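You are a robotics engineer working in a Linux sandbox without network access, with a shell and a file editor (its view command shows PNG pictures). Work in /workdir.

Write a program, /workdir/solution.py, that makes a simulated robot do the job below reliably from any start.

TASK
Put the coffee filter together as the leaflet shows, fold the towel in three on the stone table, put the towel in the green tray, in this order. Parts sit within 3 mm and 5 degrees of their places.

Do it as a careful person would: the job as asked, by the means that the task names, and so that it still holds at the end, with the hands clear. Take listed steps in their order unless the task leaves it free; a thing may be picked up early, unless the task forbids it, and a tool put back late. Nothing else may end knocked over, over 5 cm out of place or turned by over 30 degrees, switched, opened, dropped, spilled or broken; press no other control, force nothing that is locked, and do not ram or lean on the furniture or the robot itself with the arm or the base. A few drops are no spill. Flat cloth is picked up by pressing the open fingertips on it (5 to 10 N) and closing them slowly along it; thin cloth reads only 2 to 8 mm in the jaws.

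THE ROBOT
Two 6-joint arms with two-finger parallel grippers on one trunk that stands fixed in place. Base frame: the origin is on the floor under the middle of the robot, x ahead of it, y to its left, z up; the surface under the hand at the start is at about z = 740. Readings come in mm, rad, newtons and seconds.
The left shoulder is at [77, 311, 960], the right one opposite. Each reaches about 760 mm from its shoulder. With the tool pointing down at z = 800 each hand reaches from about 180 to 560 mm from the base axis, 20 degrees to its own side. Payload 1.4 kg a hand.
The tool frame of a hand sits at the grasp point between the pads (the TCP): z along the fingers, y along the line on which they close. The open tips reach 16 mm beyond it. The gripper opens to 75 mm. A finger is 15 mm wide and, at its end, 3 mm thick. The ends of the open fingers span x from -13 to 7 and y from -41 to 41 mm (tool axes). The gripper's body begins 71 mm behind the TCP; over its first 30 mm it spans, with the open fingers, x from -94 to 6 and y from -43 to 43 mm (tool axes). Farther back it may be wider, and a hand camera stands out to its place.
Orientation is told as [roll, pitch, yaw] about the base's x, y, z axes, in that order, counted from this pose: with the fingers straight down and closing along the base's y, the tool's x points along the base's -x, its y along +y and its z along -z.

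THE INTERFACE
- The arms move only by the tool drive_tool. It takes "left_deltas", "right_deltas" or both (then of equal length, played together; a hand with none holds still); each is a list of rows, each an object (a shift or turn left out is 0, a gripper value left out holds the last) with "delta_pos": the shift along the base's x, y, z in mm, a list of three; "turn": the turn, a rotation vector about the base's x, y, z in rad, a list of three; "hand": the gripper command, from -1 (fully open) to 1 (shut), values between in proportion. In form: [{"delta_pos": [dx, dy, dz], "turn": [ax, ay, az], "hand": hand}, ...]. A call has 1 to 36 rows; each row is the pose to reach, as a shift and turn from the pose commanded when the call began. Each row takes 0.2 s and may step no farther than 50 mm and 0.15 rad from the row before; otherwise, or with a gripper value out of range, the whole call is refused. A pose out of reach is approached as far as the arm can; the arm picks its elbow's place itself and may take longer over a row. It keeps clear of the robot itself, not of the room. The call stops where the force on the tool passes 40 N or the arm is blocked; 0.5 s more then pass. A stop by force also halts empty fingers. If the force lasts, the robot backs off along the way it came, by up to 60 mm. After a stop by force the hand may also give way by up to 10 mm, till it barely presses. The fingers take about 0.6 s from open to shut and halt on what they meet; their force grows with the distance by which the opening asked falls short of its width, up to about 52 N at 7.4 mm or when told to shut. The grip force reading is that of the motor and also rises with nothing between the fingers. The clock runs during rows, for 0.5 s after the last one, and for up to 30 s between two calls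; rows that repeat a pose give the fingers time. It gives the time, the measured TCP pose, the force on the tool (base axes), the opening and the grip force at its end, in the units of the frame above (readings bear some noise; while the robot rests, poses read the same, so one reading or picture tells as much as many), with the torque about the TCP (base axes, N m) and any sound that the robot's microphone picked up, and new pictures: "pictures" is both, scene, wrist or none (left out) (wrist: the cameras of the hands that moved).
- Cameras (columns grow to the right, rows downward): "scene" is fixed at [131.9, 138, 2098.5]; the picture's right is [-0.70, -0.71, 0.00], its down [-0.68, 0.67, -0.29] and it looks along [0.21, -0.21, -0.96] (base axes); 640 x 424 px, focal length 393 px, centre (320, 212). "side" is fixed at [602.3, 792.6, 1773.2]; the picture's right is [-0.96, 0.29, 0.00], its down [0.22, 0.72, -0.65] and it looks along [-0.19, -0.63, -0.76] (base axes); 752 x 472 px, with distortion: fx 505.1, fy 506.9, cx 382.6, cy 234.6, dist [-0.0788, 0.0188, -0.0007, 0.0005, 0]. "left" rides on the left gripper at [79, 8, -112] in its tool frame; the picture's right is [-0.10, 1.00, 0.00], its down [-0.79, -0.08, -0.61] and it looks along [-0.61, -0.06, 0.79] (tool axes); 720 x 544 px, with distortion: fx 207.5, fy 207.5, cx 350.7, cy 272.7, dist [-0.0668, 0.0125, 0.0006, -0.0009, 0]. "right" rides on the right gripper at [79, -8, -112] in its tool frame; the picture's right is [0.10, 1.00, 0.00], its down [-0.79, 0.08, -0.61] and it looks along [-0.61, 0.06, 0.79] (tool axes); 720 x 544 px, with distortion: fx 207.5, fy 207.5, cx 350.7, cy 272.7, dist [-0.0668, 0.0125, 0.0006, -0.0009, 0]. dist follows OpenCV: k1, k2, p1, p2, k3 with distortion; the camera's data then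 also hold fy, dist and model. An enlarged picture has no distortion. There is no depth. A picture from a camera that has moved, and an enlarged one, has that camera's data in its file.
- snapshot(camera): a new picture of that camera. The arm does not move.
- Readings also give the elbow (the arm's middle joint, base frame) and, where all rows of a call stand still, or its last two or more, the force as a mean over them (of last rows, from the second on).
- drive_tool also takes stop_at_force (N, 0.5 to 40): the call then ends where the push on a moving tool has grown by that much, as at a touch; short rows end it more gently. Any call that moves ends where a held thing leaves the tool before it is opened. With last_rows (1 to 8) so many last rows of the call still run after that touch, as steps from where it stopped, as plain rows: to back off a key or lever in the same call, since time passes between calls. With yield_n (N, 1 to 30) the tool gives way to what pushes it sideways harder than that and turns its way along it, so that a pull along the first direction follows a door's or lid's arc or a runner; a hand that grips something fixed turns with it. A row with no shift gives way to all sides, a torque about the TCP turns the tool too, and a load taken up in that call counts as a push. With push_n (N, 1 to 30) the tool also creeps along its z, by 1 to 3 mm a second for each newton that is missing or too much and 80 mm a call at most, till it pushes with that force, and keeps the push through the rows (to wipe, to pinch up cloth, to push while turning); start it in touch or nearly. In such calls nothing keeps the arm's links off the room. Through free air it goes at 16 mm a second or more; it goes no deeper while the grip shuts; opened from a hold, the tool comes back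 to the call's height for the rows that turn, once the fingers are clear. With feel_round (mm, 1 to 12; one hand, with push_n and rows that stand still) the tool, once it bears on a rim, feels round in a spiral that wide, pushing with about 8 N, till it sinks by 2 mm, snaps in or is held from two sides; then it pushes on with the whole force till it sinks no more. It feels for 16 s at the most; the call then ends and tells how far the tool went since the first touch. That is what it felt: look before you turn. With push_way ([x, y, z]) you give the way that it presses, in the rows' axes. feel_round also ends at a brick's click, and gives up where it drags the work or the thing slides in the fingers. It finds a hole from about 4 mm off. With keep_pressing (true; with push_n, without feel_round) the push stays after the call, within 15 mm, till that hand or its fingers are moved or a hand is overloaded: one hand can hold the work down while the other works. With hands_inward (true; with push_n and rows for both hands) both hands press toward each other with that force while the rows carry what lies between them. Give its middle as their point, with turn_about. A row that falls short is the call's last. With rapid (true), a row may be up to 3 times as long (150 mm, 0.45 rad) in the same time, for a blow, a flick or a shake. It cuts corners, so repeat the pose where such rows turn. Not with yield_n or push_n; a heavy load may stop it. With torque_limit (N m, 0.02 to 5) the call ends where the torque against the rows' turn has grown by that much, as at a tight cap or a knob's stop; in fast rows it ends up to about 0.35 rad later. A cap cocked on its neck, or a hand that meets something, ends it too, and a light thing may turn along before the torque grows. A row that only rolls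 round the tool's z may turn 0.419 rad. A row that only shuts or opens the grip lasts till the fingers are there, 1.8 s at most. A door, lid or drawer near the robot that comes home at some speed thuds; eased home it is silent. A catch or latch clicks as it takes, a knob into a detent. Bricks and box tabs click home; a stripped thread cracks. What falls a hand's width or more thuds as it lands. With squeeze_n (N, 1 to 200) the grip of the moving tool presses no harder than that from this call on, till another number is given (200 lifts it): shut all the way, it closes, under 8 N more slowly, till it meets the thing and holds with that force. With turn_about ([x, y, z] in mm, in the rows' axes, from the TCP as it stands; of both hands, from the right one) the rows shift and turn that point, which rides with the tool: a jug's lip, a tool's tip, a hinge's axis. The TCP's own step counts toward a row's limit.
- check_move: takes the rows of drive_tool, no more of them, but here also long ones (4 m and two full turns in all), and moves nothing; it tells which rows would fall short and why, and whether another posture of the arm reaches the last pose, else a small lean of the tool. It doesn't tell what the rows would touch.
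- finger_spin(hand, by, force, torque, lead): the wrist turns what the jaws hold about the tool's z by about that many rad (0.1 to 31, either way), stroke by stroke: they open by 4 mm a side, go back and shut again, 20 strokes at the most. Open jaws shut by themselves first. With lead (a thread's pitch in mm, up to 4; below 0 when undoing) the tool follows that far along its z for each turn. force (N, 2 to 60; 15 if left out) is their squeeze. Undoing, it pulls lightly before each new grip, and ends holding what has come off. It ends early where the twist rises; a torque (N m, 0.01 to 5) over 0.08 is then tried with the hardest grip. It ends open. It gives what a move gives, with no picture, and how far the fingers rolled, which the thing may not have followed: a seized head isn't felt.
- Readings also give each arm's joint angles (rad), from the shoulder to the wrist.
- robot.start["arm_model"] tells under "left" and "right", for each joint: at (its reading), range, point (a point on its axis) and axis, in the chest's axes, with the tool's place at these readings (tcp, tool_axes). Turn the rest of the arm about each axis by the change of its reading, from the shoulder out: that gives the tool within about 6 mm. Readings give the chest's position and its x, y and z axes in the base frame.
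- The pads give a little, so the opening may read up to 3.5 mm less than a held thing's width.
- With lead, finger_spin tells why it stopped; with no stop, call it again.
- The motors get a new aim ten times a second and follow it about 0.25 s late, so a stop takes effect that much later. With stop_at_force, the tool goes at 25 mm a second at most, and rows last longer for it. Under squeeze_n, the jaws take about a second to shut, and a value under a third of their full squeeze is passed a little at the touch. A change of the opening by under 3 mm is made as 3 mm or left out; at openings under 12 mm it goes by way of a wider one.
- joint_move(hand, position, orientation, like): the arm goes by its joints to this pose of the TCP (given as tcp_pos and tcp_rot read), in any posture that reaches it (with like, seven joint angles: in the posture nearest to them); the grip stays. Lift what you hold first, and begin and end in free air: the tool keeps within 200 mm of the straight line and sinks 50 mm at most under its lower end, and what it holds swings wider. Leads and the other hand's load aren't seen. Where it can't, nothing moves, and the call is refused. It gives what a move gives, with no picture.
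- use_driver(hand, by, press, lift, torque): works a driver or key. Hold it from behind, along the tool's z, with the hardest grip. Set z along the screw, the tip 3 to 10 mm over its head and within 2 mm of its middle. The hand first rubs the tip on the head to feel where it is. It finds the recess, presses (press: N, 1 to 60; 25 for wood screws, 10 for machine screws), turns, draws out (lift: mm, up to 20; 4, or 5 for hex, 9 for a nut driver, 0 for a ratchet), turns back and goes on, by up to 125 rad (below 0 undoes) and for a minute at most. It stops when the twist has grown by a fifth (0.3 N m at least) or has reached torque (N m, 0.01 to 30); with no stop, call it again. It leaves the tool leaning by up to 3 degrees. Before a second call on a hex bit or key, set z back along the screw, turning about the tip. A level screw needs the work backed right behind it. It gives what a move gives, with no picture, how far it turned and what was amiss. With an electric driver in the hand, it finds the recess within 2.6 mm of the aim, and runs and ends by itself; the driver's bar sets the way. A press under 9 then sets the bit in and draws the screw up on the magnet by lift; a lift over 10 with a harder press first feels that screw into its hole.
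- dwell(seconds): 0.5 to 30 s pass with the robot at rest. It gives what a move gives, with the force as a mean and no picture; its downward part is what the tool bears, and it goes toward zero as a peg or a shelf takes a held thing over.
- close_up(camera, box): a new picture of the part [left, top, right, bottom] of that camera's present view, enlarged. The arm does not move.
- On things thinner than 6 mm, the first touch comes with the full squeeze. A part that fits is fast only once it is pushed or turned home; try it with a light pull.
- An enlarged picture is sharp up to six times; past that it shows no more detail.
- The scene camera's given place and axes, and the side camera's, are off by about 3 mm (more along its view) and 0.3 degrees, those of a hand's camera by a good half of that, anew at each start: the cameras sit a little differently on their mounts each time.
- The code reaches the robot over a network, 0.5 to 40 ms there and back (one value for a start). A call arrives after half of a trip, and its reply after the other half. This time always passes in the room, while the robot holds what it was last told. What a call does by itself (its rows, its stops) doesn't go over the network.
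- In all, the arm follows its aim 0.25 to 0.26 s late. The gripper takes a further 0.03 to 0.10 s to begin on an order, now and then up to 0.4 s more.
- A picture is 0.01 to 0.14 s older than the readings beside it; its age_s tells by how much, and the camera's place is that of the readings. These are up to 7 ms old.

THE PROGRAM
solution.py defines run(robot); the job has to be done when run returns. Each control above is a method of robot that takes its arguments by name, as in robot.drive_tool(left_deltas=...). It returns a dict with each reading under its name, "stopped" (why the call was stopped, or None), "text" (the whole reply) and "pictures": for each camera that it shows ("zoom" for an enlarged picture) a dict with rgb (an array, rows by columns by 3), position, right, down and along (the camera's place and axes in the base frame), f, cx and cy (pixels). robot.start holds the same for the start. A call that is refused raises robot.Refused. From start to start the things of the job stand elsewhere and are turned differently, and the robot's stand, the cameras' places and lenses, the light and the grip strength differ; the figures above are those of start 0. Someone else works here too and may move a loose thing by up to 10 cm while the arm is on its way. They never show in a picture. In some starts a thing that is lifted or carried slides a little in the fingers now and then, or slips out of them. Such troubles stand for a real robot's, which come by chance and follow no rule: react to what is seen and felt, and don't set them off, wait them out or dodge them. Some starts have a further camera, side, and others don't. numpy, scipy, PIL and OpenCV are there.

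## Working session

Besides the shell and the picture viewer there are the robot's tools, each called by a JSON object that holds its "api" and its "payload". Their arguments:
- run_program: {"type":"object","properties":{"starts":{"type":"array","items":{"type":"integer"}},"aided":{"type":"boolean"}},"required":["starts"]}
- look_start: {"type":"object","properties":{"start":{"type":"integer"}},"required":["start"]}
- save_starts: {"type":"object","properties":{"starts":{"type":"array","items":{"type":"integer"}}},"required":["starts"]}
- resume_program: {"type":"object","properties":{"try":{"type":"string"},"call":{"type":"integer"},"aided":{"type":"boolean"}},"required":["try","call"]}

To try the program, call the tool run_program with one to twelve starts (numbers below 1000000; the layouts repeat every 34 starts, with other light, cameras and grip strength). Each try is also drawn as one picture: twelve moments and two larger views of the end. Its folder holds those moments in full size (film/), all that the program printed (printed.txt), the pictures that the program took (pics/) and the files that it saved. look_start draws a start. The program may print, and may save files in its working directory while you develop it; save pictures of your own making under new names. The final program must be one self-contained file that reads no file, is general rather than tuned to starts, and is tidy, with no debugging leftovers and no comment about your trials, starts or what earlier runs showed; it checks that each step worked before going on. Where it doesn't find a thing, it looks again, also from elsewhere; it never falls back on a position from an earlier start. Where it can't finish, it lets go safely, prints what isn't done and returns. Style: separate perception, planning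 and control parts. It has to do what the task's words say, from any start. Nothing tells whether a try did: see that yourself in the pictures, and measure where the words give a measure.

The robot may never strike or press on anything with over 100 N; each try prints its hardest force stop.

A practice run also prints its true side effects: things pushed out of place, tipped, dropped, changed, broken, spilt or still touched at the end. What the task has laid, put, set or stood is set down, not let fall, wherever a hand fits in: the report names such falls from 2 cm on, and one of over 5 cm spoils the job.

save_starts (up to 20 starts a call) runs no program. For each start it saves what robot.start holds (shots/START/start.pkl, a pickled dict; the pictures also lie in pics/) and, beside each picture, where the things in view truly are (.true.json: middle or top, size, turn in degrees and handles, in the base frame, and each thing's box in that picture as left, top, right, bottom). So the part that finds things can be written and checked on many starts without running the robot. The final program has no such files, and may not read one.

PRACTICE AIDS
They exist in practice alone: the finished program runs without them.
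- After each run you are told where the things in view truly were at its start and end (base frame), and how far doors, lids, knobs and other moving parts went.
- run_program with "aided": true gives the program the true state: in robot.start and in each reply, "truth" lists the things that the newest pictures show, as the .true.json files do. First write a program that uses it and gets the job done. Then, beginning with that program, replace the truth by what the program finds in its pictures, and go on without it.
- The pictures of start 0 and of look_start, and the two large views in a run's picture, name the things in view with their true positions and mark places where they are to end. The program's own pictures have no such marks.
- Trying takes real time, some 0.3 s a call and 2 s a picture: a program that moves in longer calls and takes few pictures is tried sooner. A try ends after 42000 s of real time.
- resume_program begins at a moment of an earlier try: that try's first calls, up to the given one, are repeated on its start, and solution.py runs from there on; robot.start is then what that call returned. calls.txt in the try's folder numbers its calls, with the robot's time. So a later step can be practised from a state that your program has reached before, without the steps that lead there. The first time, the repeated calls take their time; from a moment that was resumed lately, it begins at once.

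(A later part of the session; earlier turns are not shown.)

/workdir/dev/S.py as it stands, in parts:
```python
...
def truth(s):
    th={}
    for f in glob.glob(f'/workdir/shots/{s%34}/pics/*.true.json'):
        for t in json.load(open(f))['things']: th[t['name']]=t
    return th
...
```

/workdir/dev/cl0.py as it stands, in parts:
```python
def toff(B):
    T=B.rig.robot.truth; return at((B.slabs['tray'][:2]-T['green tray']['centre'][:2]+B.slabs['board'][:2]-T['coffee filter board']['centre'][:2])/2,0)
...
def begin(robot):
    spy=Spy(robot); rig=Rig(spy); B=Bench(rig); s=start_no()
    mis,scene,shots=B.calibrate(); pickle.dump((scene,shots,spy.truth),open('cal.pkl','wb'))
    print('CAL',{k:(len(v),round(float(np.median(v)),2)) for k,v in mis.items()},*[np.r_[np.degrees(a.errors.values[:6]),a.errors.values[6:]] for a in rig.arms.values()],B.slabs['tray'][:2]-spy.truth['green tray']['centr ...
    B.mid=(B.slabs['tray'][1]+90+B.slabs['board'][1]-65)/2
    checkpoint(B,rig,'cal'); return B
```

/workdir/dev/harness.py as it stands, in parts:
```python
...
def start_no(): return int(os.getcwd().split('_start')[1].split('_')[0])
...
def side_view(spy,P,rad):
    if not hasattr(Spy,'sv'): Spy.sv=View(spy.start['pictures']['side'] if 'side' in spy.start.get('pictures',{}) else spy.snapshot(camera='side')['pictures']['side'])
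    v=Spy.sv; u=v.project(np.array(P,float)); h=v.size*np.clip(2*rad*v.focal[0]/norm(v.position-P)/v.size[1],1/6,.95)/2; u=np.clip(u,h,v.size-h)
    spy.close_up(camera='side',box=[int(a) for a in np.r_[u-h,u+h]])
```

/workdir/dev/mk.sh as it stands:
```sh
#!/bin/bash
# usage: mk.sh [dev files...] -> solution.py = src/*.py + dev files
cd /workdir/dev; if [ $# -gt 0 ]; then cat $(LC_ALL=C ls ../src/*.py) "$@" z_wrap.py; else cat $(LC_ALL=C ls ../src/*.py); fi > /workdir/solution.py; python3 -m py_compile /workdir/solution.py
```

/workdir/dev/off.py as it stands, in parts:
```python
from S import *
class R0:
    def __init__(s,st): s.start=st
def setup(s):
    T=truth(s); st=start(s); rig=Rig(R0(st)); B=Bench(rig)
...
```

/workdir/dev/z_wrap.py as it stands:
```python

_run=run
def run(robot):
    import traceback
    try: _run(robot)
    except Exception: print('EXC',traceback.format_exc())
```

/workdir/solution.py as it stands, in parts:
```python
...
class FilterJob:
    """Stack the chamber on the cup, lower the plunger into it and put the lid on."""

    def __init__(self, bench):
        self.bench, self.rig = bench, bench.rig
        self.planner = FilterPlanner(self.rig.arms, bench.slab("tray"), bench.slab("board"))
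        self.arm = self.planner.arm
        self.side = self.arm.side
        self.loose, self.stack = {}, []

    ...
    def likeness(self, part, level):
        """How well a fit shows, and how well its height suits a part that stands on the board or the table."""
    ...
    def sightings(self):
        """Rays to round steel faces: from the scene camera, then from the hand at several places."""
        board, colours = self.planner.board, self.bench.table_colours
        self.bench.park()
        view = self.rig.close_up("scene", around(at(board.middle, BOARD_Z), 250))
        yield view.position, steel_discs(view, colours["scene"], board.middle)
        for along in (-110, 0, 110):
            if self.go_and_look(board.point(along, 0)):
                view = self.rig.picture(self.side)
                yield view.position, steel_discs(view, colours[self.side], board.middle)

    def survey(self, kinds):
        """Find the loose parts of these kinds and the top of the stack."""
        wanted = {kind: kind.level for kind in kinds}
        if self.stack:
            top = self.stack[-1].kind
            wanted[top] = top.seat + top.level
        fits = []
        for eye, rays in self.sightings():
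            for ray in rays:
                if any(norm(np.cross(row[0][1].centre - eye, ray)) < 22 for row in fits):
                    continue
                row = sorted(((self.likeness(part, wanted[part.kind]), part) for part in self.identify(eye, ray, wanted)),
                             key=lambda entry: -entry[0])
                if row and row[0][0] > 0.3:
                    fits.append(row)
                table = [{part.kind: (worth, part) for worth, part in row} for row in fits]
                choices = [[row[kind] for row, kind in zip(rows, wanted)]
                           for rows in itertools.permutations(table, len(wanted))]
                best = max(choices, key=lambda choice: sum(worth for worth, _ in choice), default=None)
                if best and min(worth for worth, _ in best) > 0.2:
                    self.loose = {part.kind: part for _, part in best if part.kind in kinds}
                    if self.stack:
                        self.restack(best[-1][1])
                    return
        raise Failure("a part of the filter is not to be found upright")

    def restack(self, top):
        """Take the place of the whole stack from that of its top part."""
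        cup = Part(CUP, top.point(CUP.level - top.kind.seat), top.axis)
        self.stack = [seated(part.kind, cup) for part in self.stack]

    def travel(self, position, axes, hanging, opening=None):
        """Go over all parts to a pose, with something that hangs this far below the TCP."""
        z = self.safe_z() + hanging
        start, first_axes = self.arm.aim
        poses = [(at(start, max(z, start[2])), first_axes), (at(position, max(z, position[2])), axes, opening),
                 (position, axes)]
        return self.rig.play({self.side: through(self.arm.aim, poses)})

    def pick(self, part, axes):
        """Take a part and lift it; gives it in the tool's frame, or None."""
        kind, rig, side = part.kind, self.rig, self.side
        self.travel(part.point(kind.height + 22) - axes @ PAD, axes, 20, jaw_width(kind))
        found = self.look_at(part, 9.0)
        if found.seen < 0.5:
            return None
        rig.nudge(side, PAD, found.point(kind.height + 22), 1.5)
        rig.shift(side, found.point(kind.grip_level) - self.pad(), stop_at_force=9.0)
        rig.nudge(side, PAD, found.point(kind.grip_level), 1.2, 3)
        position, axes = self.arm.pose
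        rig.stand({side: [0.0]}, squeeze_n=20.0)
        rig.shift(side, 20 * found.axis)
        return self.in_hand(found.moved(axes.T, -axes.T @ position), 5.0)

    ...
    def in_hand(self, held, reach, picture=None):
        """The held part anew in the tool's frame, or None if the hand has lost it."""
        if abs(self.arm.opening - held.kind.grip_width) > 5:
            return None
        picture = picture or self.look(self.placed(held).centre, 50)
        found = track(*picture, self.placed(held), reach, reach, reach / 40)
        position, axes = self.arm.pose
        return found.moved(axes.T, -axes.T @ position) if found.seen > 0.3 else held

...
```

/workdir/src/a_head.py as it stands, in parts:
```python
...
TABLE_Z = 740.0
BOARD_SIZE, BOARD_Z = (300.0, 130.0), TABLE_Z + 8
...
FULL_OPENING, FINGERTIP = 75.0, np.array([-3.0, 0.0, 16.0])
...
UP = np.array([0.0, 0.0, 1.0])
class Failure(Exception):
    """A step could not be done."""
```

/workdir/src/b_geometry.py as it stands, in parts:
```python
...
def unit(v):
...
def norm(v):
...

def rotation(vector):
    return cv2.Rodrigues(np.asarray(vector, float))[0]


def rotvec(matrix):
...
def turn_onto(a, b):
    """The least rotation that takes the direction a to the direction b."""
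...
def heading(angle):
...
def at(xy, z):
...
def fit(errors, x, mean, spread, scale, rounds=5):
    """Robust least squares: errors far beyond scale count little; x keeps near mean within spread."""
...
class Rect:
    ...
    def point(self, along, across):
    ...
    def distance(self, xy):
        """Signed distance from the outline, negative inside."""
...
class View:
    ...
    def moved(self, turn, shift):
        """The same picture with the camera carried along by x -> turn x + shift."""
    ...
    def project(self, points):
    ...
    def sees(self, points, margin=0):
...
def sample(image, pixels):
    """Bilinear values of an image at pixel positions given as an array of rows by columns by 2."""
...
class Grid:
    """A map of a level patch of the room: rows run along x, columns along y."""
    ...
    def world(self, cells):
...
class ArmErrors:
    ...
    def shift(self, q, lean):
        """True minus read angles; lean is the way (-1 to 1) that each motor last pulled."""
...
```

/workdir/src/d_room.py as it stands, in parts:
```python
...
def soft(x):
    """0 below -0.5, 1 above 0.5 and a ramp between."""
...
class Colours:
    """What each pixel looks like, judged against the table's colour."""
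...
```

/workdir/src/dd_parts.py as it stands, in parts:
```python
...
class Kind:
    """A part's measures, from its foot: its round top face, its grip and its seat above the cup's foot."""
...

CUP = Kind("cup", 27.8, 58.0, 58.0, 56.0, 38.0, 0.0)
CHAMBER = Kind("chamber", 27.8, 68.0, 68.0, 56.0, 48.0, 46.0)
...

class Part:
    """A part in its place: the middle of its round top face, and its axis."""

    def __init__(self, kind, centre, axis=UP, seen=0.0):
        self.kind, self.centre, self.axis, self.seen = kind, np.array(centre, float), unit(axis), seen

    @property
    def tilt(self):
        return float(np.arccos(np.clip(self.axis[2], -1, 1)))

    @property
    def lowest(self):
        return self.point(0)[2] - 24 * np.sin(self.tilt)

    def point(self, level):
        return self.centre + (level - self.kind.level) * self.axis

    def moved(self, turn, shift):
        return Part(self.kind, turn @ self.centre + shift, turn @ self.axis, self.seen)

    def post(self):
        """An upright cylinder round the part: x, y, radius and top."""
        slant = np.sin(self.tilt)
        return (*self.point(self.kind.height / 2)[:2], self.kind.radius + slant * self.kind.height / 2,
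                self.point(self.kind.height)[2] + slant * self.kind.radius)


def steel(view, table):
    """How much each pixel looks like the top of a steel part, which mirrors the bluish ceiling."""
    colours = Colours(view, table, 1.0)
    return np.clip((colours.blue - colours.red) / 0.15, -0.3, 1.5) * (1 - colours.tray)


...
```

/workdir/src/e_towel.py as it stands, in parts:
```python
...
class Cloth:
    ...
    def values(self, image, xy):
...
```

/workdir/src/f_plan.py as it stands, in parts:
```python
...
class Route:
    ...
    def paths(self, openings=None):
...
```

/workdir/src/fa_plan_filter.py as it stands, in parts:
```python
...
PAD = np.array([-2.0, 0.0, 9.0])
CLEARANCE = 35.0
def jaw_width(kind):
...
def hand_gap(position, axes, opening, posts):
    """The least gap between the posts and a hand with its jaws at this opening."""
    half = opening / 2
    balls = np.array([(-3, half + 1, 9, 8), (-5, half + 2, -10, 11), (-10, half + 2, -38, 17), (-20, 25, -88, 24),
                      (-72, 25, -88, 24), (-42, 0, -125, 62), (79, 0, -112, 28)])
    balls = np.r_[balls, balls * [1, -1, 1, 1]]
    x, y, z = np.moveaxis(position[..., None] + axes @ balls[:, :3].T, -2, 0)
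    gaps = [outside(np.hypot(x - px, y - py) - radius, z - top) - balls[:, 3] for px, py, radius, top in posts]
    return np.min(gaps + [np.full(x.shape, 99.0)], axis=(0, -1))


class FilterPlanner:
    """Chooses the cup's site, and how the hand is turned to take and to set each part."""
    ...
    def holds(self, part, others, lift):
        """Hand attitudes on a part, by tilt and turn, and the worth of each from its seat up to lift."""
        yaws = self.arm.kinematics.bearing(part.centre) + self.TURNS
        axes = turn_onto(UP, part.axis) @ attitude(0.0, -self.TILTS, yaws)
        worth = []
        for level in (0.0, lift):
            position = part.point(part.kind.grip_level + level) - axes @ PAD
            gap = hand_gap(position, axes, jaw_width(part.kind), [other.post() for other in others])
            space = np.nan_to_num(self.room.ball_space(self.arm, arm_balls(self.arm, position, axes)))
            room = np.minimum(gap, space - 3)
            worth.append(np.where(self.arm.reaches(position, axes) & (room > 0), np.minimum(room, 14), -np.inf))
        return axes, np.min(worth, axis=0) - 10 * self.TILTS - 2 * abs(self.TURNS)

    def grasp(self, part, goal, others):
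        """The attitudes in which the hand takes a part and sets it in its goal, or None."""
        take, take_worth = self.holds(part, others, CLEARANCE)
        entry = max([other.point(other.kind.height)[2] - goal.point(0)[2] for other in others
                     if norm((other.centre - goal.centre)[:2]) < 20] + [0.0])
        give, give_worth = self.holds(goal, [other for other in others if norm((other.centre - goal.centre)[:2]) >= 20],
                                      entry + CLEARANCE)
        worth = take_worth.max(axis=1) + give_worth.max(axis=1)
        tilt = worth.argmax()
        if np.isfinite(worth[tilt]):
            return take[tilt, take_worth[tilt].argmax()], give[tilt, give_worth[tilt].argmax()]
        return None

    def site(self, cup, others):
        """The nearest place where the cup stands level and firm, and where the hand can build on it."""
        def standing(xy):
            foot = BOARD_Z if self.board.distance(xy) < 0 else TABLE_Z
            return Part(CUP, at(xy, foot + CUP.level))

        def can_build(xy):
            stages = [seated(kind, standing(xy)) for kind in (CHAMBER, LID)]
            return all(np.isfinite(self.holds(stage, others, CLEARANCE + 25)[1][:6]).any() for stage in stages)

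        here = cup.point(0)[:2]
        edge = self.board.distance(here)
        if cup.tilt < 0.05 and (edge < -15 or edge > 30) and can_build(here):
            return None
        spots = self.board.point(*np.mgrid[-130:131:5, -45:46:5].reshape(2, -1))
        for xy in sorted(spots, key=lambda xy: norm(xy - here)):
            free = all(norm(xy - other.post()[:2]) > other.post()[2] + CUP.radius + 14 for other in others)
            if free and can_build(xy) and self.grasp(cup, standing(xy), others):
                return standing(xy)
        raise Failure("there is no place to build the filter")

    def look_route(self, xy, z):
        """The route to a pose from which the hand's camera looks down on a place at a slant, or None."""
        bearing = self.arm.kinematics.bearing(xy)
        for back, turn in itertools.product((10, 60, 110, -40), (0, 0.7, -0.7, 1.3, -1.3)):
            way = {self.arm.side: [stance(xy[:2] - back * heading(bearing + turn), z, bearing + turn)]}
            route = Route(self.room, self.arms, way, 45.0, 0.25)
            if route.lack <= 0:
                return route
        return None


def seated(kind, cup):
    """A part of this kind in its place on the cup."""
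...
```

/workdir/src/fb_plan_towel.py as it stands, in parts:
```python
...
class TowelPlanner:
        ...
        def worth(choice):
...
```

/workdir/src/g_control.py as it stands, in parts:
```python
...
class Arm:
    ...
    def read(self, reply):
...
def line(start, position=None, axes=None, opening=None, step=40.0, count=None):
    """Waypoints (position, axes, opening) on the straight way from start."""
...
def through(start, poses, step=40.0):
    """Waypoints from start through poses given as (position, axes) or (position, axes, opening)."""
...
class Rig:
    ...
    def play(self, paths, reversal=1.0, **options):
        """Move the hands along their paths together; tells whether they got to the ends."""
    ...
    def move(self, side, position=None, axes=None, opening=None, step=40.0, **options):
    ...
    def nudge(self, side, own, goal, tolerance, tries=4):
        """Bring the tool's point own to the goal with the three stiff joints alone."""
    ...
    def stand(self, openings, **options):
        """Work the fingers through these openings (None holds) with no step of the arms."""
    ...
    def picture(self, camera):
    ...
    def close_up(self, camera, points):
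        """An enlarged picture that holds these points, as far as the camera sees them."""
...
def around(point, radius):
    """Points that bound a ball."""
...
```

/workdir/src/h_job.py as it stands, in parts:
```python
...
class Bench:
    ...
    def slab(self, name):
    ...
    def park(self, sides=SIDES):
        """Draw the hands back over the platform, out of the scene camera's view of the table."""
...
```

View /workdir/dev/m.png

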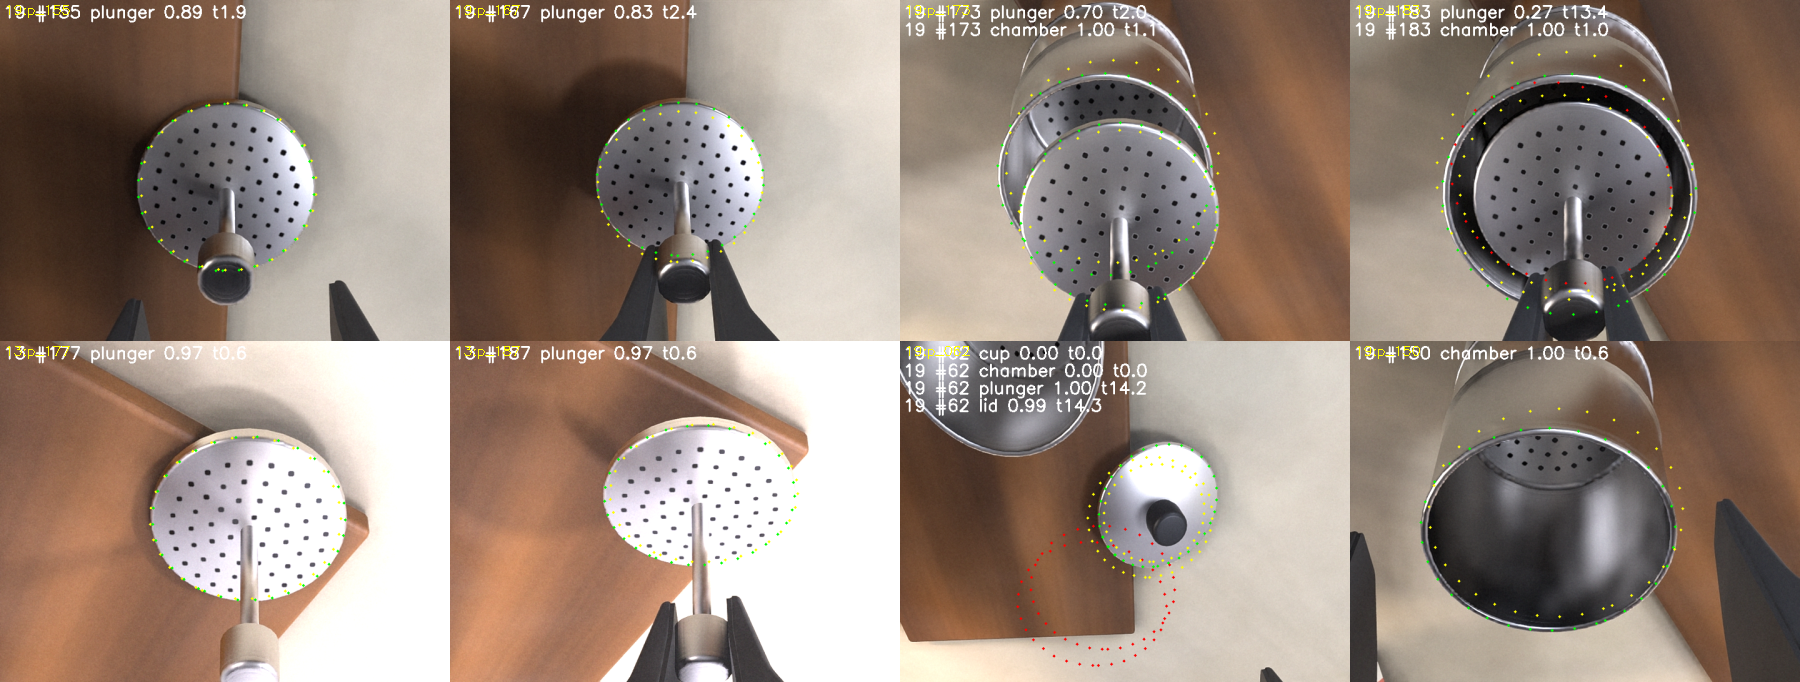

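```bash
cd /workdir
python3 - <<'E'
import re
p='src/dd_parts.py'; s=open(p).read()
s=s[:s.index('CUP = Kind')]+'''CUP = Kind("cup", 27.25, 58.0, 58.0, 56.0, 38.0, 0.0)
CHAMBER = Kind("chamber", 27.25, 68.0, 68.0, 56.0, 48.0, 51.0)
PLUNGER = Kind("plunger", 22.35, 3.0, 50.0, 13.0, 46.0, 59.0)
LID = Kind("lid", 27.25, 8.0, 26.0, 16.0, 21.0, 113.0)
TUBES, BORE = (CUP, CHAMBER), 25.7


'''+s[s.index('class Part:'):s.index('def steel(')]+'''class Sight:
    """A picture of steel parts. Their tops mirror the bluish ceiling, and the tubes are dark inside."""

    def __init__(self, view, table):
        colours = Colours(view, table, 1.0)
        self.view = view
        self.shine = np.clip((colours.blue - colours.red) / 0.15, -0.3, 1.5) * (1 - colours.tray)
        self.dark = -np.log(colours.relative.mean(axis=-1) + 0.03) / 2

    def discs(self, middle):
        """The rays from the camera to the round steel faces near a place, the clearest first."""
        grid = Grid(middle, 280, 2.0)
        shine = np.clip(1.5 * sample(self.shine, grid.pixels(self.view, BOARD_Z + 35)), 0, 1)
        radii = np.hypot(*np.mgrid[-19:20, -19:20]) * grid.step
        inside, ring = (cv2.filter2D(shine, -1, (mask / mask.sum()).astype(np.float32))
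                        for mask in (radii < 23, (radii > 31) & (radii < 38)))
        score, rays = cv2.GaussianBlur(inside - 1.2 * ring, (0, 0), 2), []
        while score.max() > 0.2 and len(rays) < 7:
            cell = cv2.minMaxLoc(score)[3]
            rays.append(unit(at(grid.world(cell), BOARD_Z + 35) - self.view.position))
            cv2.circle(score, cell, 19, 0, -1)
        return rays

    def track(self, guess, reach, depth, slant, arc=np.pi, bore=False):
        """A part fitted to the edge of its top face, or of its bore, on the arc that faces the camera.

        The guess may be off by reach sideways, depth along its axis and slant in tilt.
        """
        view, cue, radius = (self.view, self.dark, BORE) if bore else (self.view, self.shine, guess.kind.radius)
        x = first = np.r_[guess.centre, guess.axis[:2] / guess.axis[2]]
        angles = np.linspace(-arc, arc, 90, endpoint=False)[:, None]

        def misfit(x):
            axis = unit([x[3], x[4], 1])
            hits = view.position + rays * ((x[:3] - view.position) @ axis / (rays @ axis))[:, None]
            return np.linalg.norm(hits - x[:3], axis=1) - radius

        for search in np.geomspace(reach, 1.2, 4):
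            axis = unit([x[3], x[4], 1])
            aside = unit(np.cross(axis, view.position - x[:3]))
            spokes = np.cos(angles) * np.cross(aside, axis) + np.sin(angles) * aside
            radii = radius + np.arange(-search - 1, search + 1, 0.1)
            pixels = view.project(x[:3] + spokes[:, None] * radii[:, None])
            sums = np.cumsum(sample(cue, pixels), axis=1) / 10
            inner, outer = sums[:, 10:-10] - sums[:, :-20], sums[:, 20:] - sums[:, 10:-10]
            drop = (inner - outer) * soft((inner - 0.25) / 0.3)
            good = (drop.max(axis=1) > 0.22) & view.sees(x[:3] + radius * spokes, 8)
            if good.sum() < 12:
                return Part(guess.kind, guess.centre, guess.axis)
            rays = view.rays(pixels[good, drop.argmax(axis=1)[good] + 10])
            x = fit(misfit, x, first, [reach, reach, depth, slant, slant], search / 5, 4)
        return Part(guess.kind, x[:3], [x[3], x[4], 1], float(np.sum(abs(misfit(x)) < 0.35)) / len(angles))
'''
open(p,'w').write(s)

p='src/fa_plan_filter.py'; s=open(p).read()
s=s.replace('''(-10, half + 2, -38, 17), (-20, 25, -88, 24),
                      (-72, 25, -88, 24), (-42, 0, -125, 62), (79, 0, -112, 28)])''','''(-10, half + 2, -38, 17), (-22, half + 2, -22, 12),
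                      (-45, half + 2, -48, 16), (-20, 25, -88, 24), (-72, 25, -88, 24), (-42, 0, -125, 62),
                      (79, 0, -112, 28)])''')
s=s.replace("return axes, np.min(worth, axis=0) - 10 * self.TILTS - 2 * abs(self.TURNS)","return axes, np.min(worth, axis=0) - 15 * abs(self.TILTS - 0.3) - 2 * abs(self.TURNS)")
s=s.replace('''        worth = take_worth.max(axis=1) + give_worth.max(axis=1)
''','''        worth = take_worth.max(axis=1) + give_worth.max(axis=1)
        if entry:
            worth[(self.TILTS[:, 0] < 0.15) | (self.TILTS[:, 0] > (0.55 if part.kind is PLUNGER else 0.75))] = -np.inf
''')
s=s.replace("[1][:6]).any()","[1][2:6]).any()")
open(p,'w').write(s)
E
cat dev/t9.py; cd dev; python3 t9.py 2>&1 | cut -c1-200
```

```text
from off import *
N={'plain filter cup':CUP,'pierced filter chamber':CHAMBER,'filter plunger':PLUNGER,'filter lid':LID}
for s in range(34):
    T,rig,B,sc=setup(s); t0=time.time()
    if B.slabs['tray'] is None: B.slabs['tray']=np.array([400,-400,0.])
    P=FilterPlanner(rig.arms,B.slab('tray'),B.slab('board')); parts={}
    for n,k in N.items():
        c=np.array(T[n]['centre']); l=P.board.local(c); ex=abs(l)-[150,65]; d=P.board.along*np.sign(l[0]) if ex[0]>ex[1] else P.board.across*np.sign(l[1])
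        t=np.radians(T[n]['tilt']); ax=at(d*np.sin(t),np.cos(t)); parts[k]=Part(k,c+ax*(k.level-k.height/2),ax)
    cup=parts.pop(CUP); out=[]
    try: g=P.site(cup,list(parts.values()))
    except Failure: print(s,'NO SITE'); continue
    tl=lambda a,p:'%.1f'%np.arccos(-a[:,2]@p.axis)
    if g: out.append('cup moves %d tilt %s'%(norm(g.point(29)-cup.point(29)),tl(P.grasp(cup,g,list(parts.values()))[0],cup))); cup=g
    st=[cup]
    for k in (CHAMBER,PLUNGER,LID):
        p=parts.pop(k); a=P.grasp(p,seated(k,cup),list(parts.values())+st)
        out.append(k.name+' '+('NONE' if a is None else tl(a[0],p)+' y%.1f'%wrap(yaw_of(a[0])-P.arm.kinematics.bearing(p.centre)))+('' if P.look_route(p.centre,870) else ' NOLOOK'))
        if k is not PLUNGER: st.append(seated(k,cup))
    print(s,P.arm.side,out,'%.1fs'%(time.time()-t0))
0 left ['cup moves 11 tilt 0.3', 'chamber 0.3 y-0.0', 'plunger 0.3 y-0.6', 'lid 0.3 y-0.6'] 0.1s
1 left ['cup moves 5 tilt 0.3', 'chamber 0.3 y0.0', 'plunger 0.3 y-0.6', 'lid 0.3 y-0.0'] 0.1s
2 left ['cup moves 31 tilt 0.5', 'chamber 0.3 y0.0', 'plunger 0.3 y-0.6', 'lid 0.3 y0.0'] 0.1s
3 left ['chamber 0.3 y-0.0', 'plunger 0.3 y0.6', 'lid 0.3 y0.0'] 0.0s
4 left ['cup moves 14 tilt 0.3', 'chamber 0.3 y0.0', 'plunger 0.4 y0.6', 'lid 0.3 y-0.2'] 0.1s
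5 left ['chamber 0.3 y-0.0', 'plunger 0.3 y0.0', 'lid 0.4 y-0.0'] 0.0s
6 left ['cup moves 12 tilt 0.3', 'chamber 0.3 y0.0', 'plunger 0.3 y0.0', 'lid 0.3 y0.0'] 0.0s
7 left ['cup moves 11 tilt 0.3', 'chamber 0.3 y-0.0', 'plunger 0.3 y0.0', 'lid 0.3 y0.0'] 0.0s
8 left ['cup moves 29 tilt 0.6', 'chamber 0.3 y0.0', 'plunger 0.4 y0.0', 'lid 0.3 y-0.0'] 0.0s
9 left ['chamber 0.3 y0.0', 'plunger 0.3 y-0.8', 'lid 0.3 y0.6'] 0.0s
10 left ['chamber 0.3 y0.0', 'plunger 0.3 y-0.0', 'lid 0.3 y0.4'] 0.0s
11 left ['cup moves 20 tilt 0.3', 'chamber 0.3 y0.0', 'plunger 0.3 y-1.4', 'lid 0.5 y-1.4'] 0.1s
12 left ['cup moves 6 tilt 0.3', 'chamber 0.3 y0.0', 'plunger 0.3 y0.8', 'lid 0.3 y0.0'] 0.1s
13 left ['cup moves 51 tilt 0.5', 'chamber 0.3 y0.0', 'plunger 0.3 y0.0', 'lid 0.3 y-0.0'] 0.1s
14 right ['chamber 0.3 y0.0', 'plunger 0.3 y-0.6', 'lid 0.3 y0.0'] 0.0s
15 left ['chamber 0.3 y0.0', 'plunger 0.3 y0.0', 'lid 0.3 y0.6'] 0.0s
16 left ['cup moves 29 tilt 0.8', 'chamber 0.7 y0.0', 'plunger 0.4 y-0.6', 'lid 0.4 y-0.0'] 0.0s
17 left ['cup moves 28 tilt 0.4', 'chamber 0.3 y0.0', 'plunger NONE', 'lid 0.3 y-0.8'] 0.0s
18 left ['cup moves 7 tilt 0.3', 'chamber 0.3 y-0.0', 'plunger 0.3 y0.4', 'lid 0.3 y0.0'] 0.1s
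19 left ['cup moves 34 tilt 0.3', 'chamber 0.3 y0.0', 'plunger 0.3 y-1.0', 'lid 0.3 y0.0'] 0.1s
20 left ['chamber 0.3 y0.0', 'plunger 0.3 y0.0', 'lid 0.3 y0.0'] 0.0s
21 left ['chamber 0.3 y0.0', 'plunger 0.3 y0.0', 'lid 0.3 y-1.2'] 0.0s
22 left ['chamber 0.3 y0.0', 'plunger 0.3 y0.0', 'lid 0.3 y-0.2'] 0.0s
23 left ['cup moves 38 tilt 0.4', 'chamber 0.3 y0.0', 'plunger 0.3 y-0.8', 'lid 0.3 y0.2'] 0.0s
24 left ['cup moves 14 tilt 0.3', 'chamber 0.3 y-0.6', 'plunger 0.3 y-0.0', 'lid 0.3 y0.0'] 0.0s
25 left ['chamber 0.3 y0.6', 'plunger 0.3 y0.0', 'lid 0.3 y0.0'] 0.0s
26 left ['cup moves 62 tilt 0.3', 'chamber 0.3 y-0.0', 'plunger 0.3 y1.2', 'lid 0.2 y0.2'] 0.1s
27 left ['cup moves 6 tilt 0.3', 'chamber 0.3 y-0.0', 'plunger 0.3 y0.0', 'lid 0.3 y-1.0'] 0.1s
28 left ['cup moves 33 tilt 0.3', 'chamber 0.3 y0.0', 'plunger 0.3 y0.2', 'lid 0.3 y0.0'] 0.0s
29 left ['cup moves 34 tilt 0.3', 'chamber 0.3 y-0.8', 'plunger 0.3 y-0.6', 'lid 0.3 y-0.2'] 0.0s
30 left ['cup moves 35 tilt 0.3', 'chamber 0.3 y-0.4', 'plunger 0.4 y-0.0', 'lid 0.3 y0.0'] 0.0s
31 left ['cup moves 35 tilt 0.3', 'chamber 0.3 y0.0', 'plunger 0.4 y0.6', 'lid 0.5 y-1.4'] 0.0s
32 NO SITE
33 left ['cup moves 11 tilt 0.3', 'chamber 0.3 y0.0', 'plunger 0.3 y0.6', 'lid 0.3 y1.2'] 0.0s
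```

```bash
cd /workdir; python3 - <<'E'
p='src/fa_plan_filter.py'; s=open(p).read()
a=s.index('    def site(self'); b=s.index('    def look_route')
s=s[:a]+'''    def standing(self, kind, xy):
        return Part(kind, at(xy, (BOARD_Z if self.board.distance(xy) < 0 else TABLE_Z) + kind.level))

    def can_build(self, cup, others):
        """Whether the cup stands level and firm, and the hand can set the other parts on it."""
        edge = self.board.distance(cup.point(0))
        return cup.tilt < 0.06 and not -15 < edge < 30 and all(
            np.isfinite(self.holds(seated(kind, cup), others, CLEARANCE + 25)[1][2:6]).any() for kind in (CHAMBER, LID))

    def spots(self, part, others):
        """A part as it would stand on the free spots of the board, the nearest first."""
        spots = self.board.point(*np.mgrid[-130:131:5, -45:46:5].reshape(2, -1))
        for xy in sorted(spots, key=lambda xy: norm(xy - part.point(0)[:2])):
            if all(norm(xy - other.post()[:2]) > other.post()[2] + part.kind.radius + 15 for other in others):
                yield self.standing(part.kind, xy)

    def better_spot(self, part, others, suits):
        """The nearest spot that suits and to which the hand can take a part."""
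        for spot in self.spots(part, others):
            if suits(spot) and self.grasp(part, spot, others):
                return spot
        raise Failure(f"the hand cannot bring the {part.kind.name} to a good place")

'''+s[b:]
open(p,'w').write(s)
E
cat > src/l_filter_job.py <<'E'


# ======================================================================== the job: the filter

class FilterJob:
    """Stack the chamber on the cup, lower the plunger into it and put the lid on."""

    ORDER = (CUP, CHAMBER, PLUNGER, LID)
    TOPS = (None, CUP, CHAMBER, CHAMBER, LID)

    def __init__(self, bench):
        self.bench, self.rig = bench, bench.rig
        self.planner = FilterPlanner(self.rig.arms, bench.slab("tray"), bench.slab("board"))
        self.arm = self.planner.arm
        self.side = self.arm.side
        self.loose, self.cup, self.built = {}, None, 0

    def run(self):
        for _ in range(14):
            if not self.loose:
                self.survey()
            if self.built < 4 and not self.advance():
                self.loose = {}
            if self.built == 4:
                self.bench.posts = [self.top().post()]
                return
        raise Failure(f"the {self.ORDER[self.built].name} does not go into its place")

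    def advance(self):
        """Bring the next part to its place, or nearer to it; tells whether that went as planned."""
        planner, part = self.planner, self.loose[self.ORDER[self.built]]
        others = self.others(part.kind)
        if part.kind is CUP:
            if not planner.can_build(part, others):
                return self.relocate(part, planner.better_spot(part, others, lambda cup: planner.can_build(cup, others)))
            self.book(part)
            return True
        goal = seated(part.kind, self.cup)
        attitudes = planner.grasp(part, goal, others)
        if attitudes is None:
            return self.relocate(part, planner.better_spot(part, others, lambda spot: planner.grasp(spot, goal, others)))
        return self.add(part, *attitudes)

    # ---- what stands where

    def top(self):
        return seated(self.TOPS[self.built], self.cup)

    def others(self, kind):
        return [part for part in self.loose.values() if part.kind is not kind] + ([self.top()] if self.built else [])

    def safe_z(self):
        return max([part.post()[3] for part in self.others(None)] + [BOARD_Z + CHAMBER.height + 8]) + 22

    def restack(self, top):
        """Take the place of the whole stack from that of its top part."""
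        self.cup = Part(CUP, top.point(CUP.level - top.kind.seat), top.axis)

    def book(self, top):
        self.loose.pop(self.ORDER[self.built], None)
        self.built += 1
        self.restack(top)

    def look(self, middle, radius):
        return Sight(self.rig.close_up(self.side, around(middle, radius)), self.bench.table_colours[self.side])

    def look_at(self, part, reach):
        return self.look(part.centre, part.kind.radius + reach + 12).track(part, reach, 4.0, 0.1)

    def go_and_look(self, xy):
        route = self.planner.look_route(xy, self.safe_z() + 25)
        return route is not None and self.rig.play(route.paths({self.side: FULL_OPENING}))

    def sightings(self):
        """Rays to round steel faces: from the scene camera, then from the hand at several places."""
        board, colours = self.planner.board, self.bench.table_colours
        self.bench.park()
        sight = Sight(self.rig.close_up("scene", around(at(board.middle, BOARD_Z), 250)), colours["scene"])
        yield sight.view.position, sight.discs(board.middle)
        for along in (-110, 0, 110):
            if self.go_and_look(board.point(along, 0)):
                sight = Sight(self.rig.picture(self.side), colours[self.side])
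                yield sight.view.position, sight.discs(board.middle)

    def identify(self, eye, ray, roles):
        """For each role (a kind and the height of its foot), the worth and the fit of the round face on a ray."""
        guesses = [Part(kind, eye + ray * (BOARD_Z - 2 + foot + kind.level - eye[2]) / ray[2]) for kind, foot in roles]
        middle = np.mean([guess.centre for guess in guesses], axis=0)
        if not self.go_and_look(middle):
            return {}
        sight = self.look(middle, 80)
        fits = [sight.track(guess, 11.0, 8.0, 0.25) for guess in guesses]
        return {role: (self.planner.likeness(part, role[1]), part) for role, part in zip(roles, fits)}

    def roles(self, built):
        """What is to be seen when so many parts are in place: the loose ones and the top of the stack."""
        top = [(self.TOPS[built], self.TOPS[built].seat)] if built else []
        return [(kind, 0.0) for kind in self.ORDER[built:]] + top

    def survey(self):
        """Find the loose parts and the stack, on which the next part may have come to lie."""
        states = [self.built, self.built + 1] if self.built > 1 else [0, 2] if self.built else [0]
        roles, rows = list(dict.fromkeys(role for built in states for role in self.roles(built))), []
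        for eye, rays in self.sightings():
            for ray in rays:
                if any(norm(np.cross(max(row.values(), key=first)[1].centre - eye, ray)) < 22 for row in rows):
                    continue
                row = self.identify(eye, ray, roles)
                if any(worth > 0.3 for worth, _ in row.values()):
                    rows.append(row)
                    if self.adopt(states[0], rows):
                        return
            if self.adopt(states[-1], rows):
                return
        raise Failure("a part of the filter is not to be found upright")

    def adopt(self, built, rows):
        """Take it that so many parts are in place, if the faces found bear that out."""
        roles = self.roles(built)
        choices = [[row[role] for row, role in zip(order, roles)] for order in itertools.permutations(rows, len(roles))]
        best = max(choices, key=lambda choice: sum(map(first, choice)), default=None)
        if best is None or min(map(first, best)) < 0.2:
            return False
        parts = [part for _, part in best]
        if built > self.built and not self.in_place(self.ORDER[built - 1], parts[-1]):
            if self.ORDER[built - 1] is PLUNGER:
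                return False
            self.loose, self.cup = {part.kind: part for part in parts}, self.planner.standing(CUP, parts[-1].point(0))
            return True
        self.loose, self.built = {part.kind: part for part in parts[:4 - built]}, built
        if built:
            self.restack(parts[-1])
        return True

    def in_place(self, kind, top):
        """Whether the part just added sits right, judged by a fit to the top of the stack."""
        return top.seen > 0.5 and top.tilt < 0.055 and abs(top.point(-top.kind.seat)[2] - self.planner.standing(
            CUP, top.centre).point(0)[2] + 1) < 4.5

    # ---- handling

    def pad(self):
        position, axes = self.arm.pose
        return position + axes @ PAD

    def placed(self, held):
        position, axes = self.arm.pose
        return held.moved(axes, position)

    def gripped(self, part):
        position, axes = self.arm.pose
        return part.moved(axes.T, -axes.T @ position)

    def holding(self, kind):
        return abs(self.arm.opening - kind.grip_width + 1.5) < 4

    def travel(self, position, axes, hanging, opening=None):
        """Go over all parts to a pose, with something that hangs this far below the TCP."""
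        z = self.safe_z() + hanging
        start, first_axes = self.arm.aim
        poses = [(at(start, max(z, start[2])), first_axes), (at(position, max(z, position[2])), axes, opening),
                 (position, axes)]
        return self.rig.play({self.side: through(self.arm.aim, poses)})

    def pick(self, part, axes):
        """Take a part and lift it; gives it in the tool's frame, or None."""
        kind, rig, side = part.kind, self.rig, self.side
        self.travel(part.point(kind.height + 22) - axes @ PAD, axes, 20, jaw_width(kind))
        found = self.look_at(part, 9.0)
        if found.seen < 0.5:
            return None
        rig.nudge(side, PAD, found.point(kind.height + 22), 1.5)
        rig.shift(side, found.point(kind.grip_level) - self.pad(), stop_at_force=9.0)
        rig.nudge(side, PAD, found.point(kind.grip_level), 1.2, 3)
        held = self.gripped(found)
        rig.stand({side: [0.0]}, squeeze_n=20.0)
        rig.stand({side: [0.0] * 2}, squeeze_n=45.0)
        rig.shift(side, 20 * found.axis)
        return self.in_hand(held, 5.0)

    def in_hand(self, held, reach, sight=None):
        """The held part anew in the tool's frame, or None if the hand has lost it."""
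        if not self.holding(held.kind):
            return None
        part = self.placed(held)
        found = (sight or self.look(part.centre, 50)).track(part, reach, reach, reach / 30, bore=held.kind in TUBES)
        return self.gripped(found) if found.seen > 0.35 else held

    def release(self, kind):
        """Open the fingers and draw them up, clear of all parts."""
        self.rig.stand({self.side: [20.0 if kind is PLUNGER else jaw_width(kind)] * 2})
        self.rig.shift(self.side, max(self.safe_z() + 12 - self.pad()[2], 30) * UP)

    def set_down(self, held, axes, goal):
        """Stand the held part on a free spot; tells whether it stands there."""
        axes = turn_onto(axes @ held.axis, UP) @ axes
        position = goal.point(14) - axes @ held.point(0)
        if norm(goal.centre - self.placed(held).centre) > 70:
            self.travel(position, axes, held.kind.grip_level + 12)
        else:
            self.rig.move(self.side, position, axes, step=15.0)
        if self.holding(held.kind):
            self.rig.nudge(self.side, held.point(0), goal.point(10), 2.0)
            self.rig.shift(self.side, -15 * UP, stop_at_force=6.0)
        self.release(held.kind)
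        self.loose[held.kind] = self.look_at(goal, 8.0)
        return self.loose[held.kind].seen > 0.5

    def relocate(self, part, goal):
        take, give = self.planner.grasp(part, goal, self.others(part.kind))
        held = self.pick(part, take)
        if held is None:
            self.release(part.kind)
            return False
        return self.set_down(held, give, goal)

    def hover(self, held, axes, under, foot, tolerance):
        """Bring the held part's foot to a place over the stack, and fit both anew; None stands for a lost one."""
        far = foot[2] > under.centre[2] + 15
        self.rig.move(self.side, foot - axes @ held.point(0), axes, step=15.0)
        offset = foot - under.centre
        for _ in range(3):
            self.rig.nudge(self.side, held.point(0), under.centre + offset, tolerance)
            if not self.holding(held.kind):
                return None, under
            sight = self.look((under.centre + self.placed(held).centre) / 2, 46 + (offset[2] + held.kind.level) / 4)
            if far or held.kind is CHAMBER:
                held = self.in_hand(held, 4.0, sight)
            under = sight.track(under, *((9.0, 2.0, 0.01, 1.4) if far else (2.5, 0.7, 0.01, 1.1)))
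            if under.seen < 0.4:
                return held, None
            if far or norm((self.placed(held).point(0) - under.centre - offset)[:2]) < tolerance:
                break
        return held, under

    def add(self, part, take, give):
        """Take a loose part and seat it on the stack."""
        kind, held = part.kind, self.pick(part, take)
        del self.loose[kind]
        under = self.top()
        if held is not None:
            self.travel(under.centre + 28 * UP - give @ held.point(0), give, kind.grip_level + 12)
        for attempt in range(7):
            if held is None or under is None:
                break
            held, under = self.hover(held, turn_onto(give @ held.axis, under.axis) @ give, under,
                                     under.centre + 28 * UP, 2.0)
            if held is None or under is None:
                break
            self.restack(under)
            held, seated_well = self.insert(held, turn_onto(give @ held.axis, under.axis) @ give, under)
            if seated_well:
                self.release(kind)
                top = self.look_at(seated(self.TOPS[self.built + 1], self.cup), 8.0)
                if self.in_place(kind, top):
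                    self.book(top)
                    return True
                return False
            self.rig.shift(self.side, (under.centre + 20 * UP - self.placed(held).point(0)) @ UP * UP)
        if held is None or not self.holding(kind):
            self.release(kind)
        else:
            self.put_back(part, held, take)
        return False

    def put_back(self, part, held, axes):
        self.set_down(held, axes, next(self.planner.spots(part, self.others(part.kind))))
E
python3 - <<'E'
p='/workdir/src/fa_plan_filter.py'; s=open(p).read()
s=s.replace('''    def can_build(self''','''    def likeness(self, part, foot):
        """How well a fit shows, and how well its height suits a part with its foot so high over the ground."""
        ground = part.point(0) - foot * UP
        on_board = (part.tilt < 0.07 or foot) and self.board.distance(ground) < 3
        error = part.lowest - foot - (BOARD_Z if on_board else TABLE_Z)
        return part.seen - (error / 12) ** 2 - (part.tilt > 0.5)

    def can_build(self''')
open(p,'w').write(s)
p='/workdir/src/b_geometry.py'; s=open(p).read()
s=s.replace('''def rotation(vector):''','''def first(entry):
    return entry[0]


def rotation(vector):''')
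open(p,'w').write(s)
E
grep -n "first" src/*.py | cut -c1-140 | head -40
```

```text
src/b_geometry.py:14:def first(entry):
src/b_geometry.py:99:    """A picture with its camera. Pixel (0, 0) is the middle of the first pixel."""
src/d_room.py:15:    """The connected parts of a mask, the largest first."""
src/dd_parts.py:57:        """The rays from the camera to the round steel faces near a place, the clearest first."""
src/dd_parts.py:76:        x = first = np.r_[guess.centre, guess.axis[:2] / guess.axis[2]]
src/dd_parts.py:97:            x = fit(misfit, x, first, [reach, reach, depth, slant, slant], search / 5, 4)
src/f_plan.py:67:        rows, first_tilts = {}, {}
src/f_plan.py:71:            rows[side], first_tilts[side] = [np.r_[position + axes @ FINGERTIP, yaw, roll]], -pitch
src/f_plan.py:79:            self.choose_tilts(side, np.array(rows[side][1:]), first_tilts[side], 1000 / np.max(step))
src/f_plan.py:85:    def choose_tilts(self, side, stances, first, stiffness):
src/f_plan.py:93:        total, links = stiffness * (self.TILTS - first) ** 2, []
src/fa_plan_filter.py:80:        """A part as it would stand on the free spots of the board, the nearest first."""
src/fb_plan_towel.py:62:    def first_fit(self, choices, step=np.inf):
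src/fb_plan_towel.py:85:        """The pinches that this hand can make at an edge, the best first."""
src/fb_plan_towel.py:103:    def first_pinch(self, cloth):
src/fb_plan_towel.py:155:        return self.first_fit(ways for ways in ways if roomy(np.array(ways[side])))
src/fb_plan_towel.py:159:        return self.first_fit(self.abreast([(near + 210, aside, TABLE_Z + 275, span), (near, aside, TABLE_Z + 65, s
src/g_control.py:162:        for first in range(0, count, size):
src/g_control.py:163:            chunks = {side: plan[first:first + size] for side, plan in plans.items()}
src/l_filter_job.py:106:                if any(norm(np.cross(max(row.values(), key=first)[1].centre - eye, ray)) < 22 for row in rows):
src/l_filter_job.py:121:        best = max(choices, key=lambda choice: sum(map(first, choice)), default=None)
src/l_filter_job.py:122:        if best is None or min(map(first, best)) < 0.2:
src/l_filter_job.py:160:        start, first_axes = self.arm.aim
src/l_filter_job.py:161:        poses = [(at(start, max(z, start[2])), first_axes), (at(position, max(z, position[2])), axes, opening),
src/m_towel_job.py:27:        way = self.planner.first_fit(({side: [stance(spot, TRAVEL_Z, arm.kinematics.bearing(spot))]} for spot in spots
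src/m_towel_job.py:76:        first, last = way[holder][0][:2], way[holder][-1][:2]
src/m_towel_job.py:77:        cloth = self.look_closely(side, first + 0.2 * (last - first))
src/m_towel_job.py:80:        tail = cloth.tip(unit(first - last))
src/m_towel_job.py:81:        pinch = (tail.point - last) @ unit(first - last) > 150 and self.planner.pinch_at(side, tail)
src/m_towel_job.py:86:        holder, pinch = self.planner.first_pinch(cloth)
src/m_towel_job.py:111:    def first_fold(self, span):
```

```bash
cd /workdir; sed -i 's/^def first(entry):/def by_worth(entry):/' src/b_geometry.py; sed -i 's/key=first)/key=by_worth)/; s/map(first,/map(by_worth,/g' src/l_filter_job.py
cat > dev/fl.py <<'E'
TN={'cup':'plain filter cup','chamber':'pierced filter chamber','plunger':'filter plunger','lid':'filter lid'}
_track=Sight.track; FD={'ims':{},'J':None}
def track(self,guess,*a,**kw):
    p=_track(self,guess,*a,**kw); J=FD['J']; spy=J.rig.robot; n=spy.n; view=self.view
    if n not in FD['ims']: FD['ims']={n:np.clip(view.rgb*1.4,0,255).astype(np.uint8),'k':0}; FD['rec']=[]
    im=FD['ims'][n]; k=FD['ims']['k']; FD['ims']['k']+=1
    for q,col in ((guess,(255,255,0)),(p,(0,255,0) if p.seen>.3 else (255,0,0))):
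        R=turn_onto(UP,q.axis)
        for u in view.project(q.centre+at(heading(np.arange(0,6.28,.2))*q.kind.radius,0)@R.T): cv2.circle(im,(int(u[0]),int(u[1])),2,col,-1)
    cv2.putText(im,'%d #%d %s %.2f t%.1f'%(start_no(),n,p.kind.name,p.seen,np.degrees(p.tilt)),(5,58+28*k),0,.9,(255,255,255),2); cv2.imwrite('p_%03d.jpg'%n,im[...,::-1])
    t=spy.truth.get(TN[p.kind.name]); e=p.point(p.kind.height/2)-t['centre']-toff(J.bench) if t else None
    if p.seen>.25 or a[0]<10: print('TRACK #%d'%n,p.kind.name,'seen %.2f'%p.seen,'moved',p.centre-guess.centre,'tilt %.1f/%s'%(np.degrees(p.tilt),t and t['tilt']),'err',e)
    FD['rec'].append((guess,a,p))
    if FD.get('save'): pickle.dump((view,J.bench.table_colours[J.side],FD['rec'],dict(spy.truth),toff(J.bench),J.arm.pose),open('p_%03d.pkl'%n,'wb'))
    return p
Sight.track=track
def note(J,tag,x=0,side=False):
    T=J.rig.robot.truth
    if not T: return
    c=np.array(T[TN['cup']]['centre']); 
    if side: side_view(J.rig.robot,c+[0,0,60],70); cv2.imwrite('s_%03d.png'%J.rig.robot.n,J.rig.robot.last['pictures']['zoom']['rgb'][...,::-1])
    else: J.rig.robot.snapshot(camera=J.side)
    c=np.array(T[TN['cup']]['centre'])
    print('NOTE #%d'%J.rig.robot.n,tag,np.round(x,1),{n[:3]:((np.array(T[TN[n]]['centre'])-c).astype(int).tolist(),T[TN[n]]['tilt']) for n in TN if n!='cup' and TN[n] in T and norm((np.array(T[TN[n]]['centre'])-c)[:2])<30},'cup',c,T[TN['cup']]['tilt'])
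def logged(cls,name):
    f=getattr(cls,name)
    def g(s,*a,**k):
        r=f(s,*a,**k); print('STEP',name,[getattr(getattr(x,'kind',x),'name','') for x in a[:1]],r if isinstance(r,(bool,np.bool_)) else '','built',s.built,[k.name for k in s.loose]); return r
    setattr(cls,name,g)
for _n in ('survey','add','relocate','put_back','in_place'): logged(FilterJob,_n)
E
cat > dev/e14.py <<'E'
def glide(J,held,steps,**opt):
    p,r=J.arm.pose; foot=p+r@held.point(0); path=[]
    for shift,turn,n in steps:
        a=rotation(turn)@r; path+=line(path[-1] if path else (p,r),foot+shift-a@held.point(0),a,count=n)
    return J.rig.play({J.side:path},**opt)
CNT={}
def insert(J,held,axes,under):
    kind=held.kind; k=CNT[kind]=CNT.get(kind,-1)+1; depth=119-kind.seat if kind is not CHAMBER else 7
    var='A' if kind is PLUNGER else 'BCA'[k%3]
    out=unit(at(-axes[:2,0],0)); hinge=np.cross(UP,out); up=under.axis
    if var=='A': held,under=J.hover(held,axes,under,under.centre+4*up,0.8)
    else: held,under=J.hover(held,rotation(0.1*hinge)@axes,under,under.centre+6*up-2.5*out,0.9)
    if held is None or under is None: return held,False
    part=J.placed(held); off=part.point(0)-under.centre; h=off@up; back=rotvec(turn_onto(part.axis,up))
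    note(J,'before %s %s'%(kind.name,var),[off@out,off@hinge,h,np.degrees(part.axis@out-up@out),np.degrees(part.axis@hinge-up@hinge)])
    if var=='A': glide(J,held,[(-(h+depth+(3 if kind is not PLUNGER else -2))*up,np.zeros(3),3 if kind is not PLUNGER else 6)],stop_at_force=6.0)
    elif var=='B': glide(J,held,[(-(h+.7)*up,0*back,2),(-(h+1.2)*up+5*out,0*back,3),(-(h+depth+2)*up+6.5*out,back,5)],stop_at_force=10.0)
    else:
        glide(J,held,[(-(h-.5)*up,0*back,2)])
        glide(J,held,[(0*up,0*back,2),(5*out,0*back,6),(6*out,back,5),(6*out,back,2)],push_n=2.0,push_way=[0,0,-1]); J.arm.aim=J.arm.pose; J.arm.unsure=True
    stopped=J.rig.stopped; old=held
    if kind is not PLUNGER: held=J.in_hand(held,3.0)
    if held is None: return None,False
    part=J.placed(held); off=part.point(0)-under.centre
    note(J,'after  %s %s %s'%(kind.name,var,'stop' if stopped else ''),[off@out,off@hinge,off@up+depth,np.degrees(part.axis@out-up@out),np.degrees(norm(held.axis-old.axis))])
    if kind is PLUNGER: return held,True
    return held,k>=4 and off@up+depth<2.5 and part.tilt<0.07
FilterJob.insert=insert
def run(robot):
    B=begin(robot); J=FilterJob(B); FD['J']=J; FD['save']=True
    J.run(); note(J,'END',side=True)
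    B.park()
E
dev/mk.sh harness.py cl0.py fl.py e14.py
```

```text
(no output)
```

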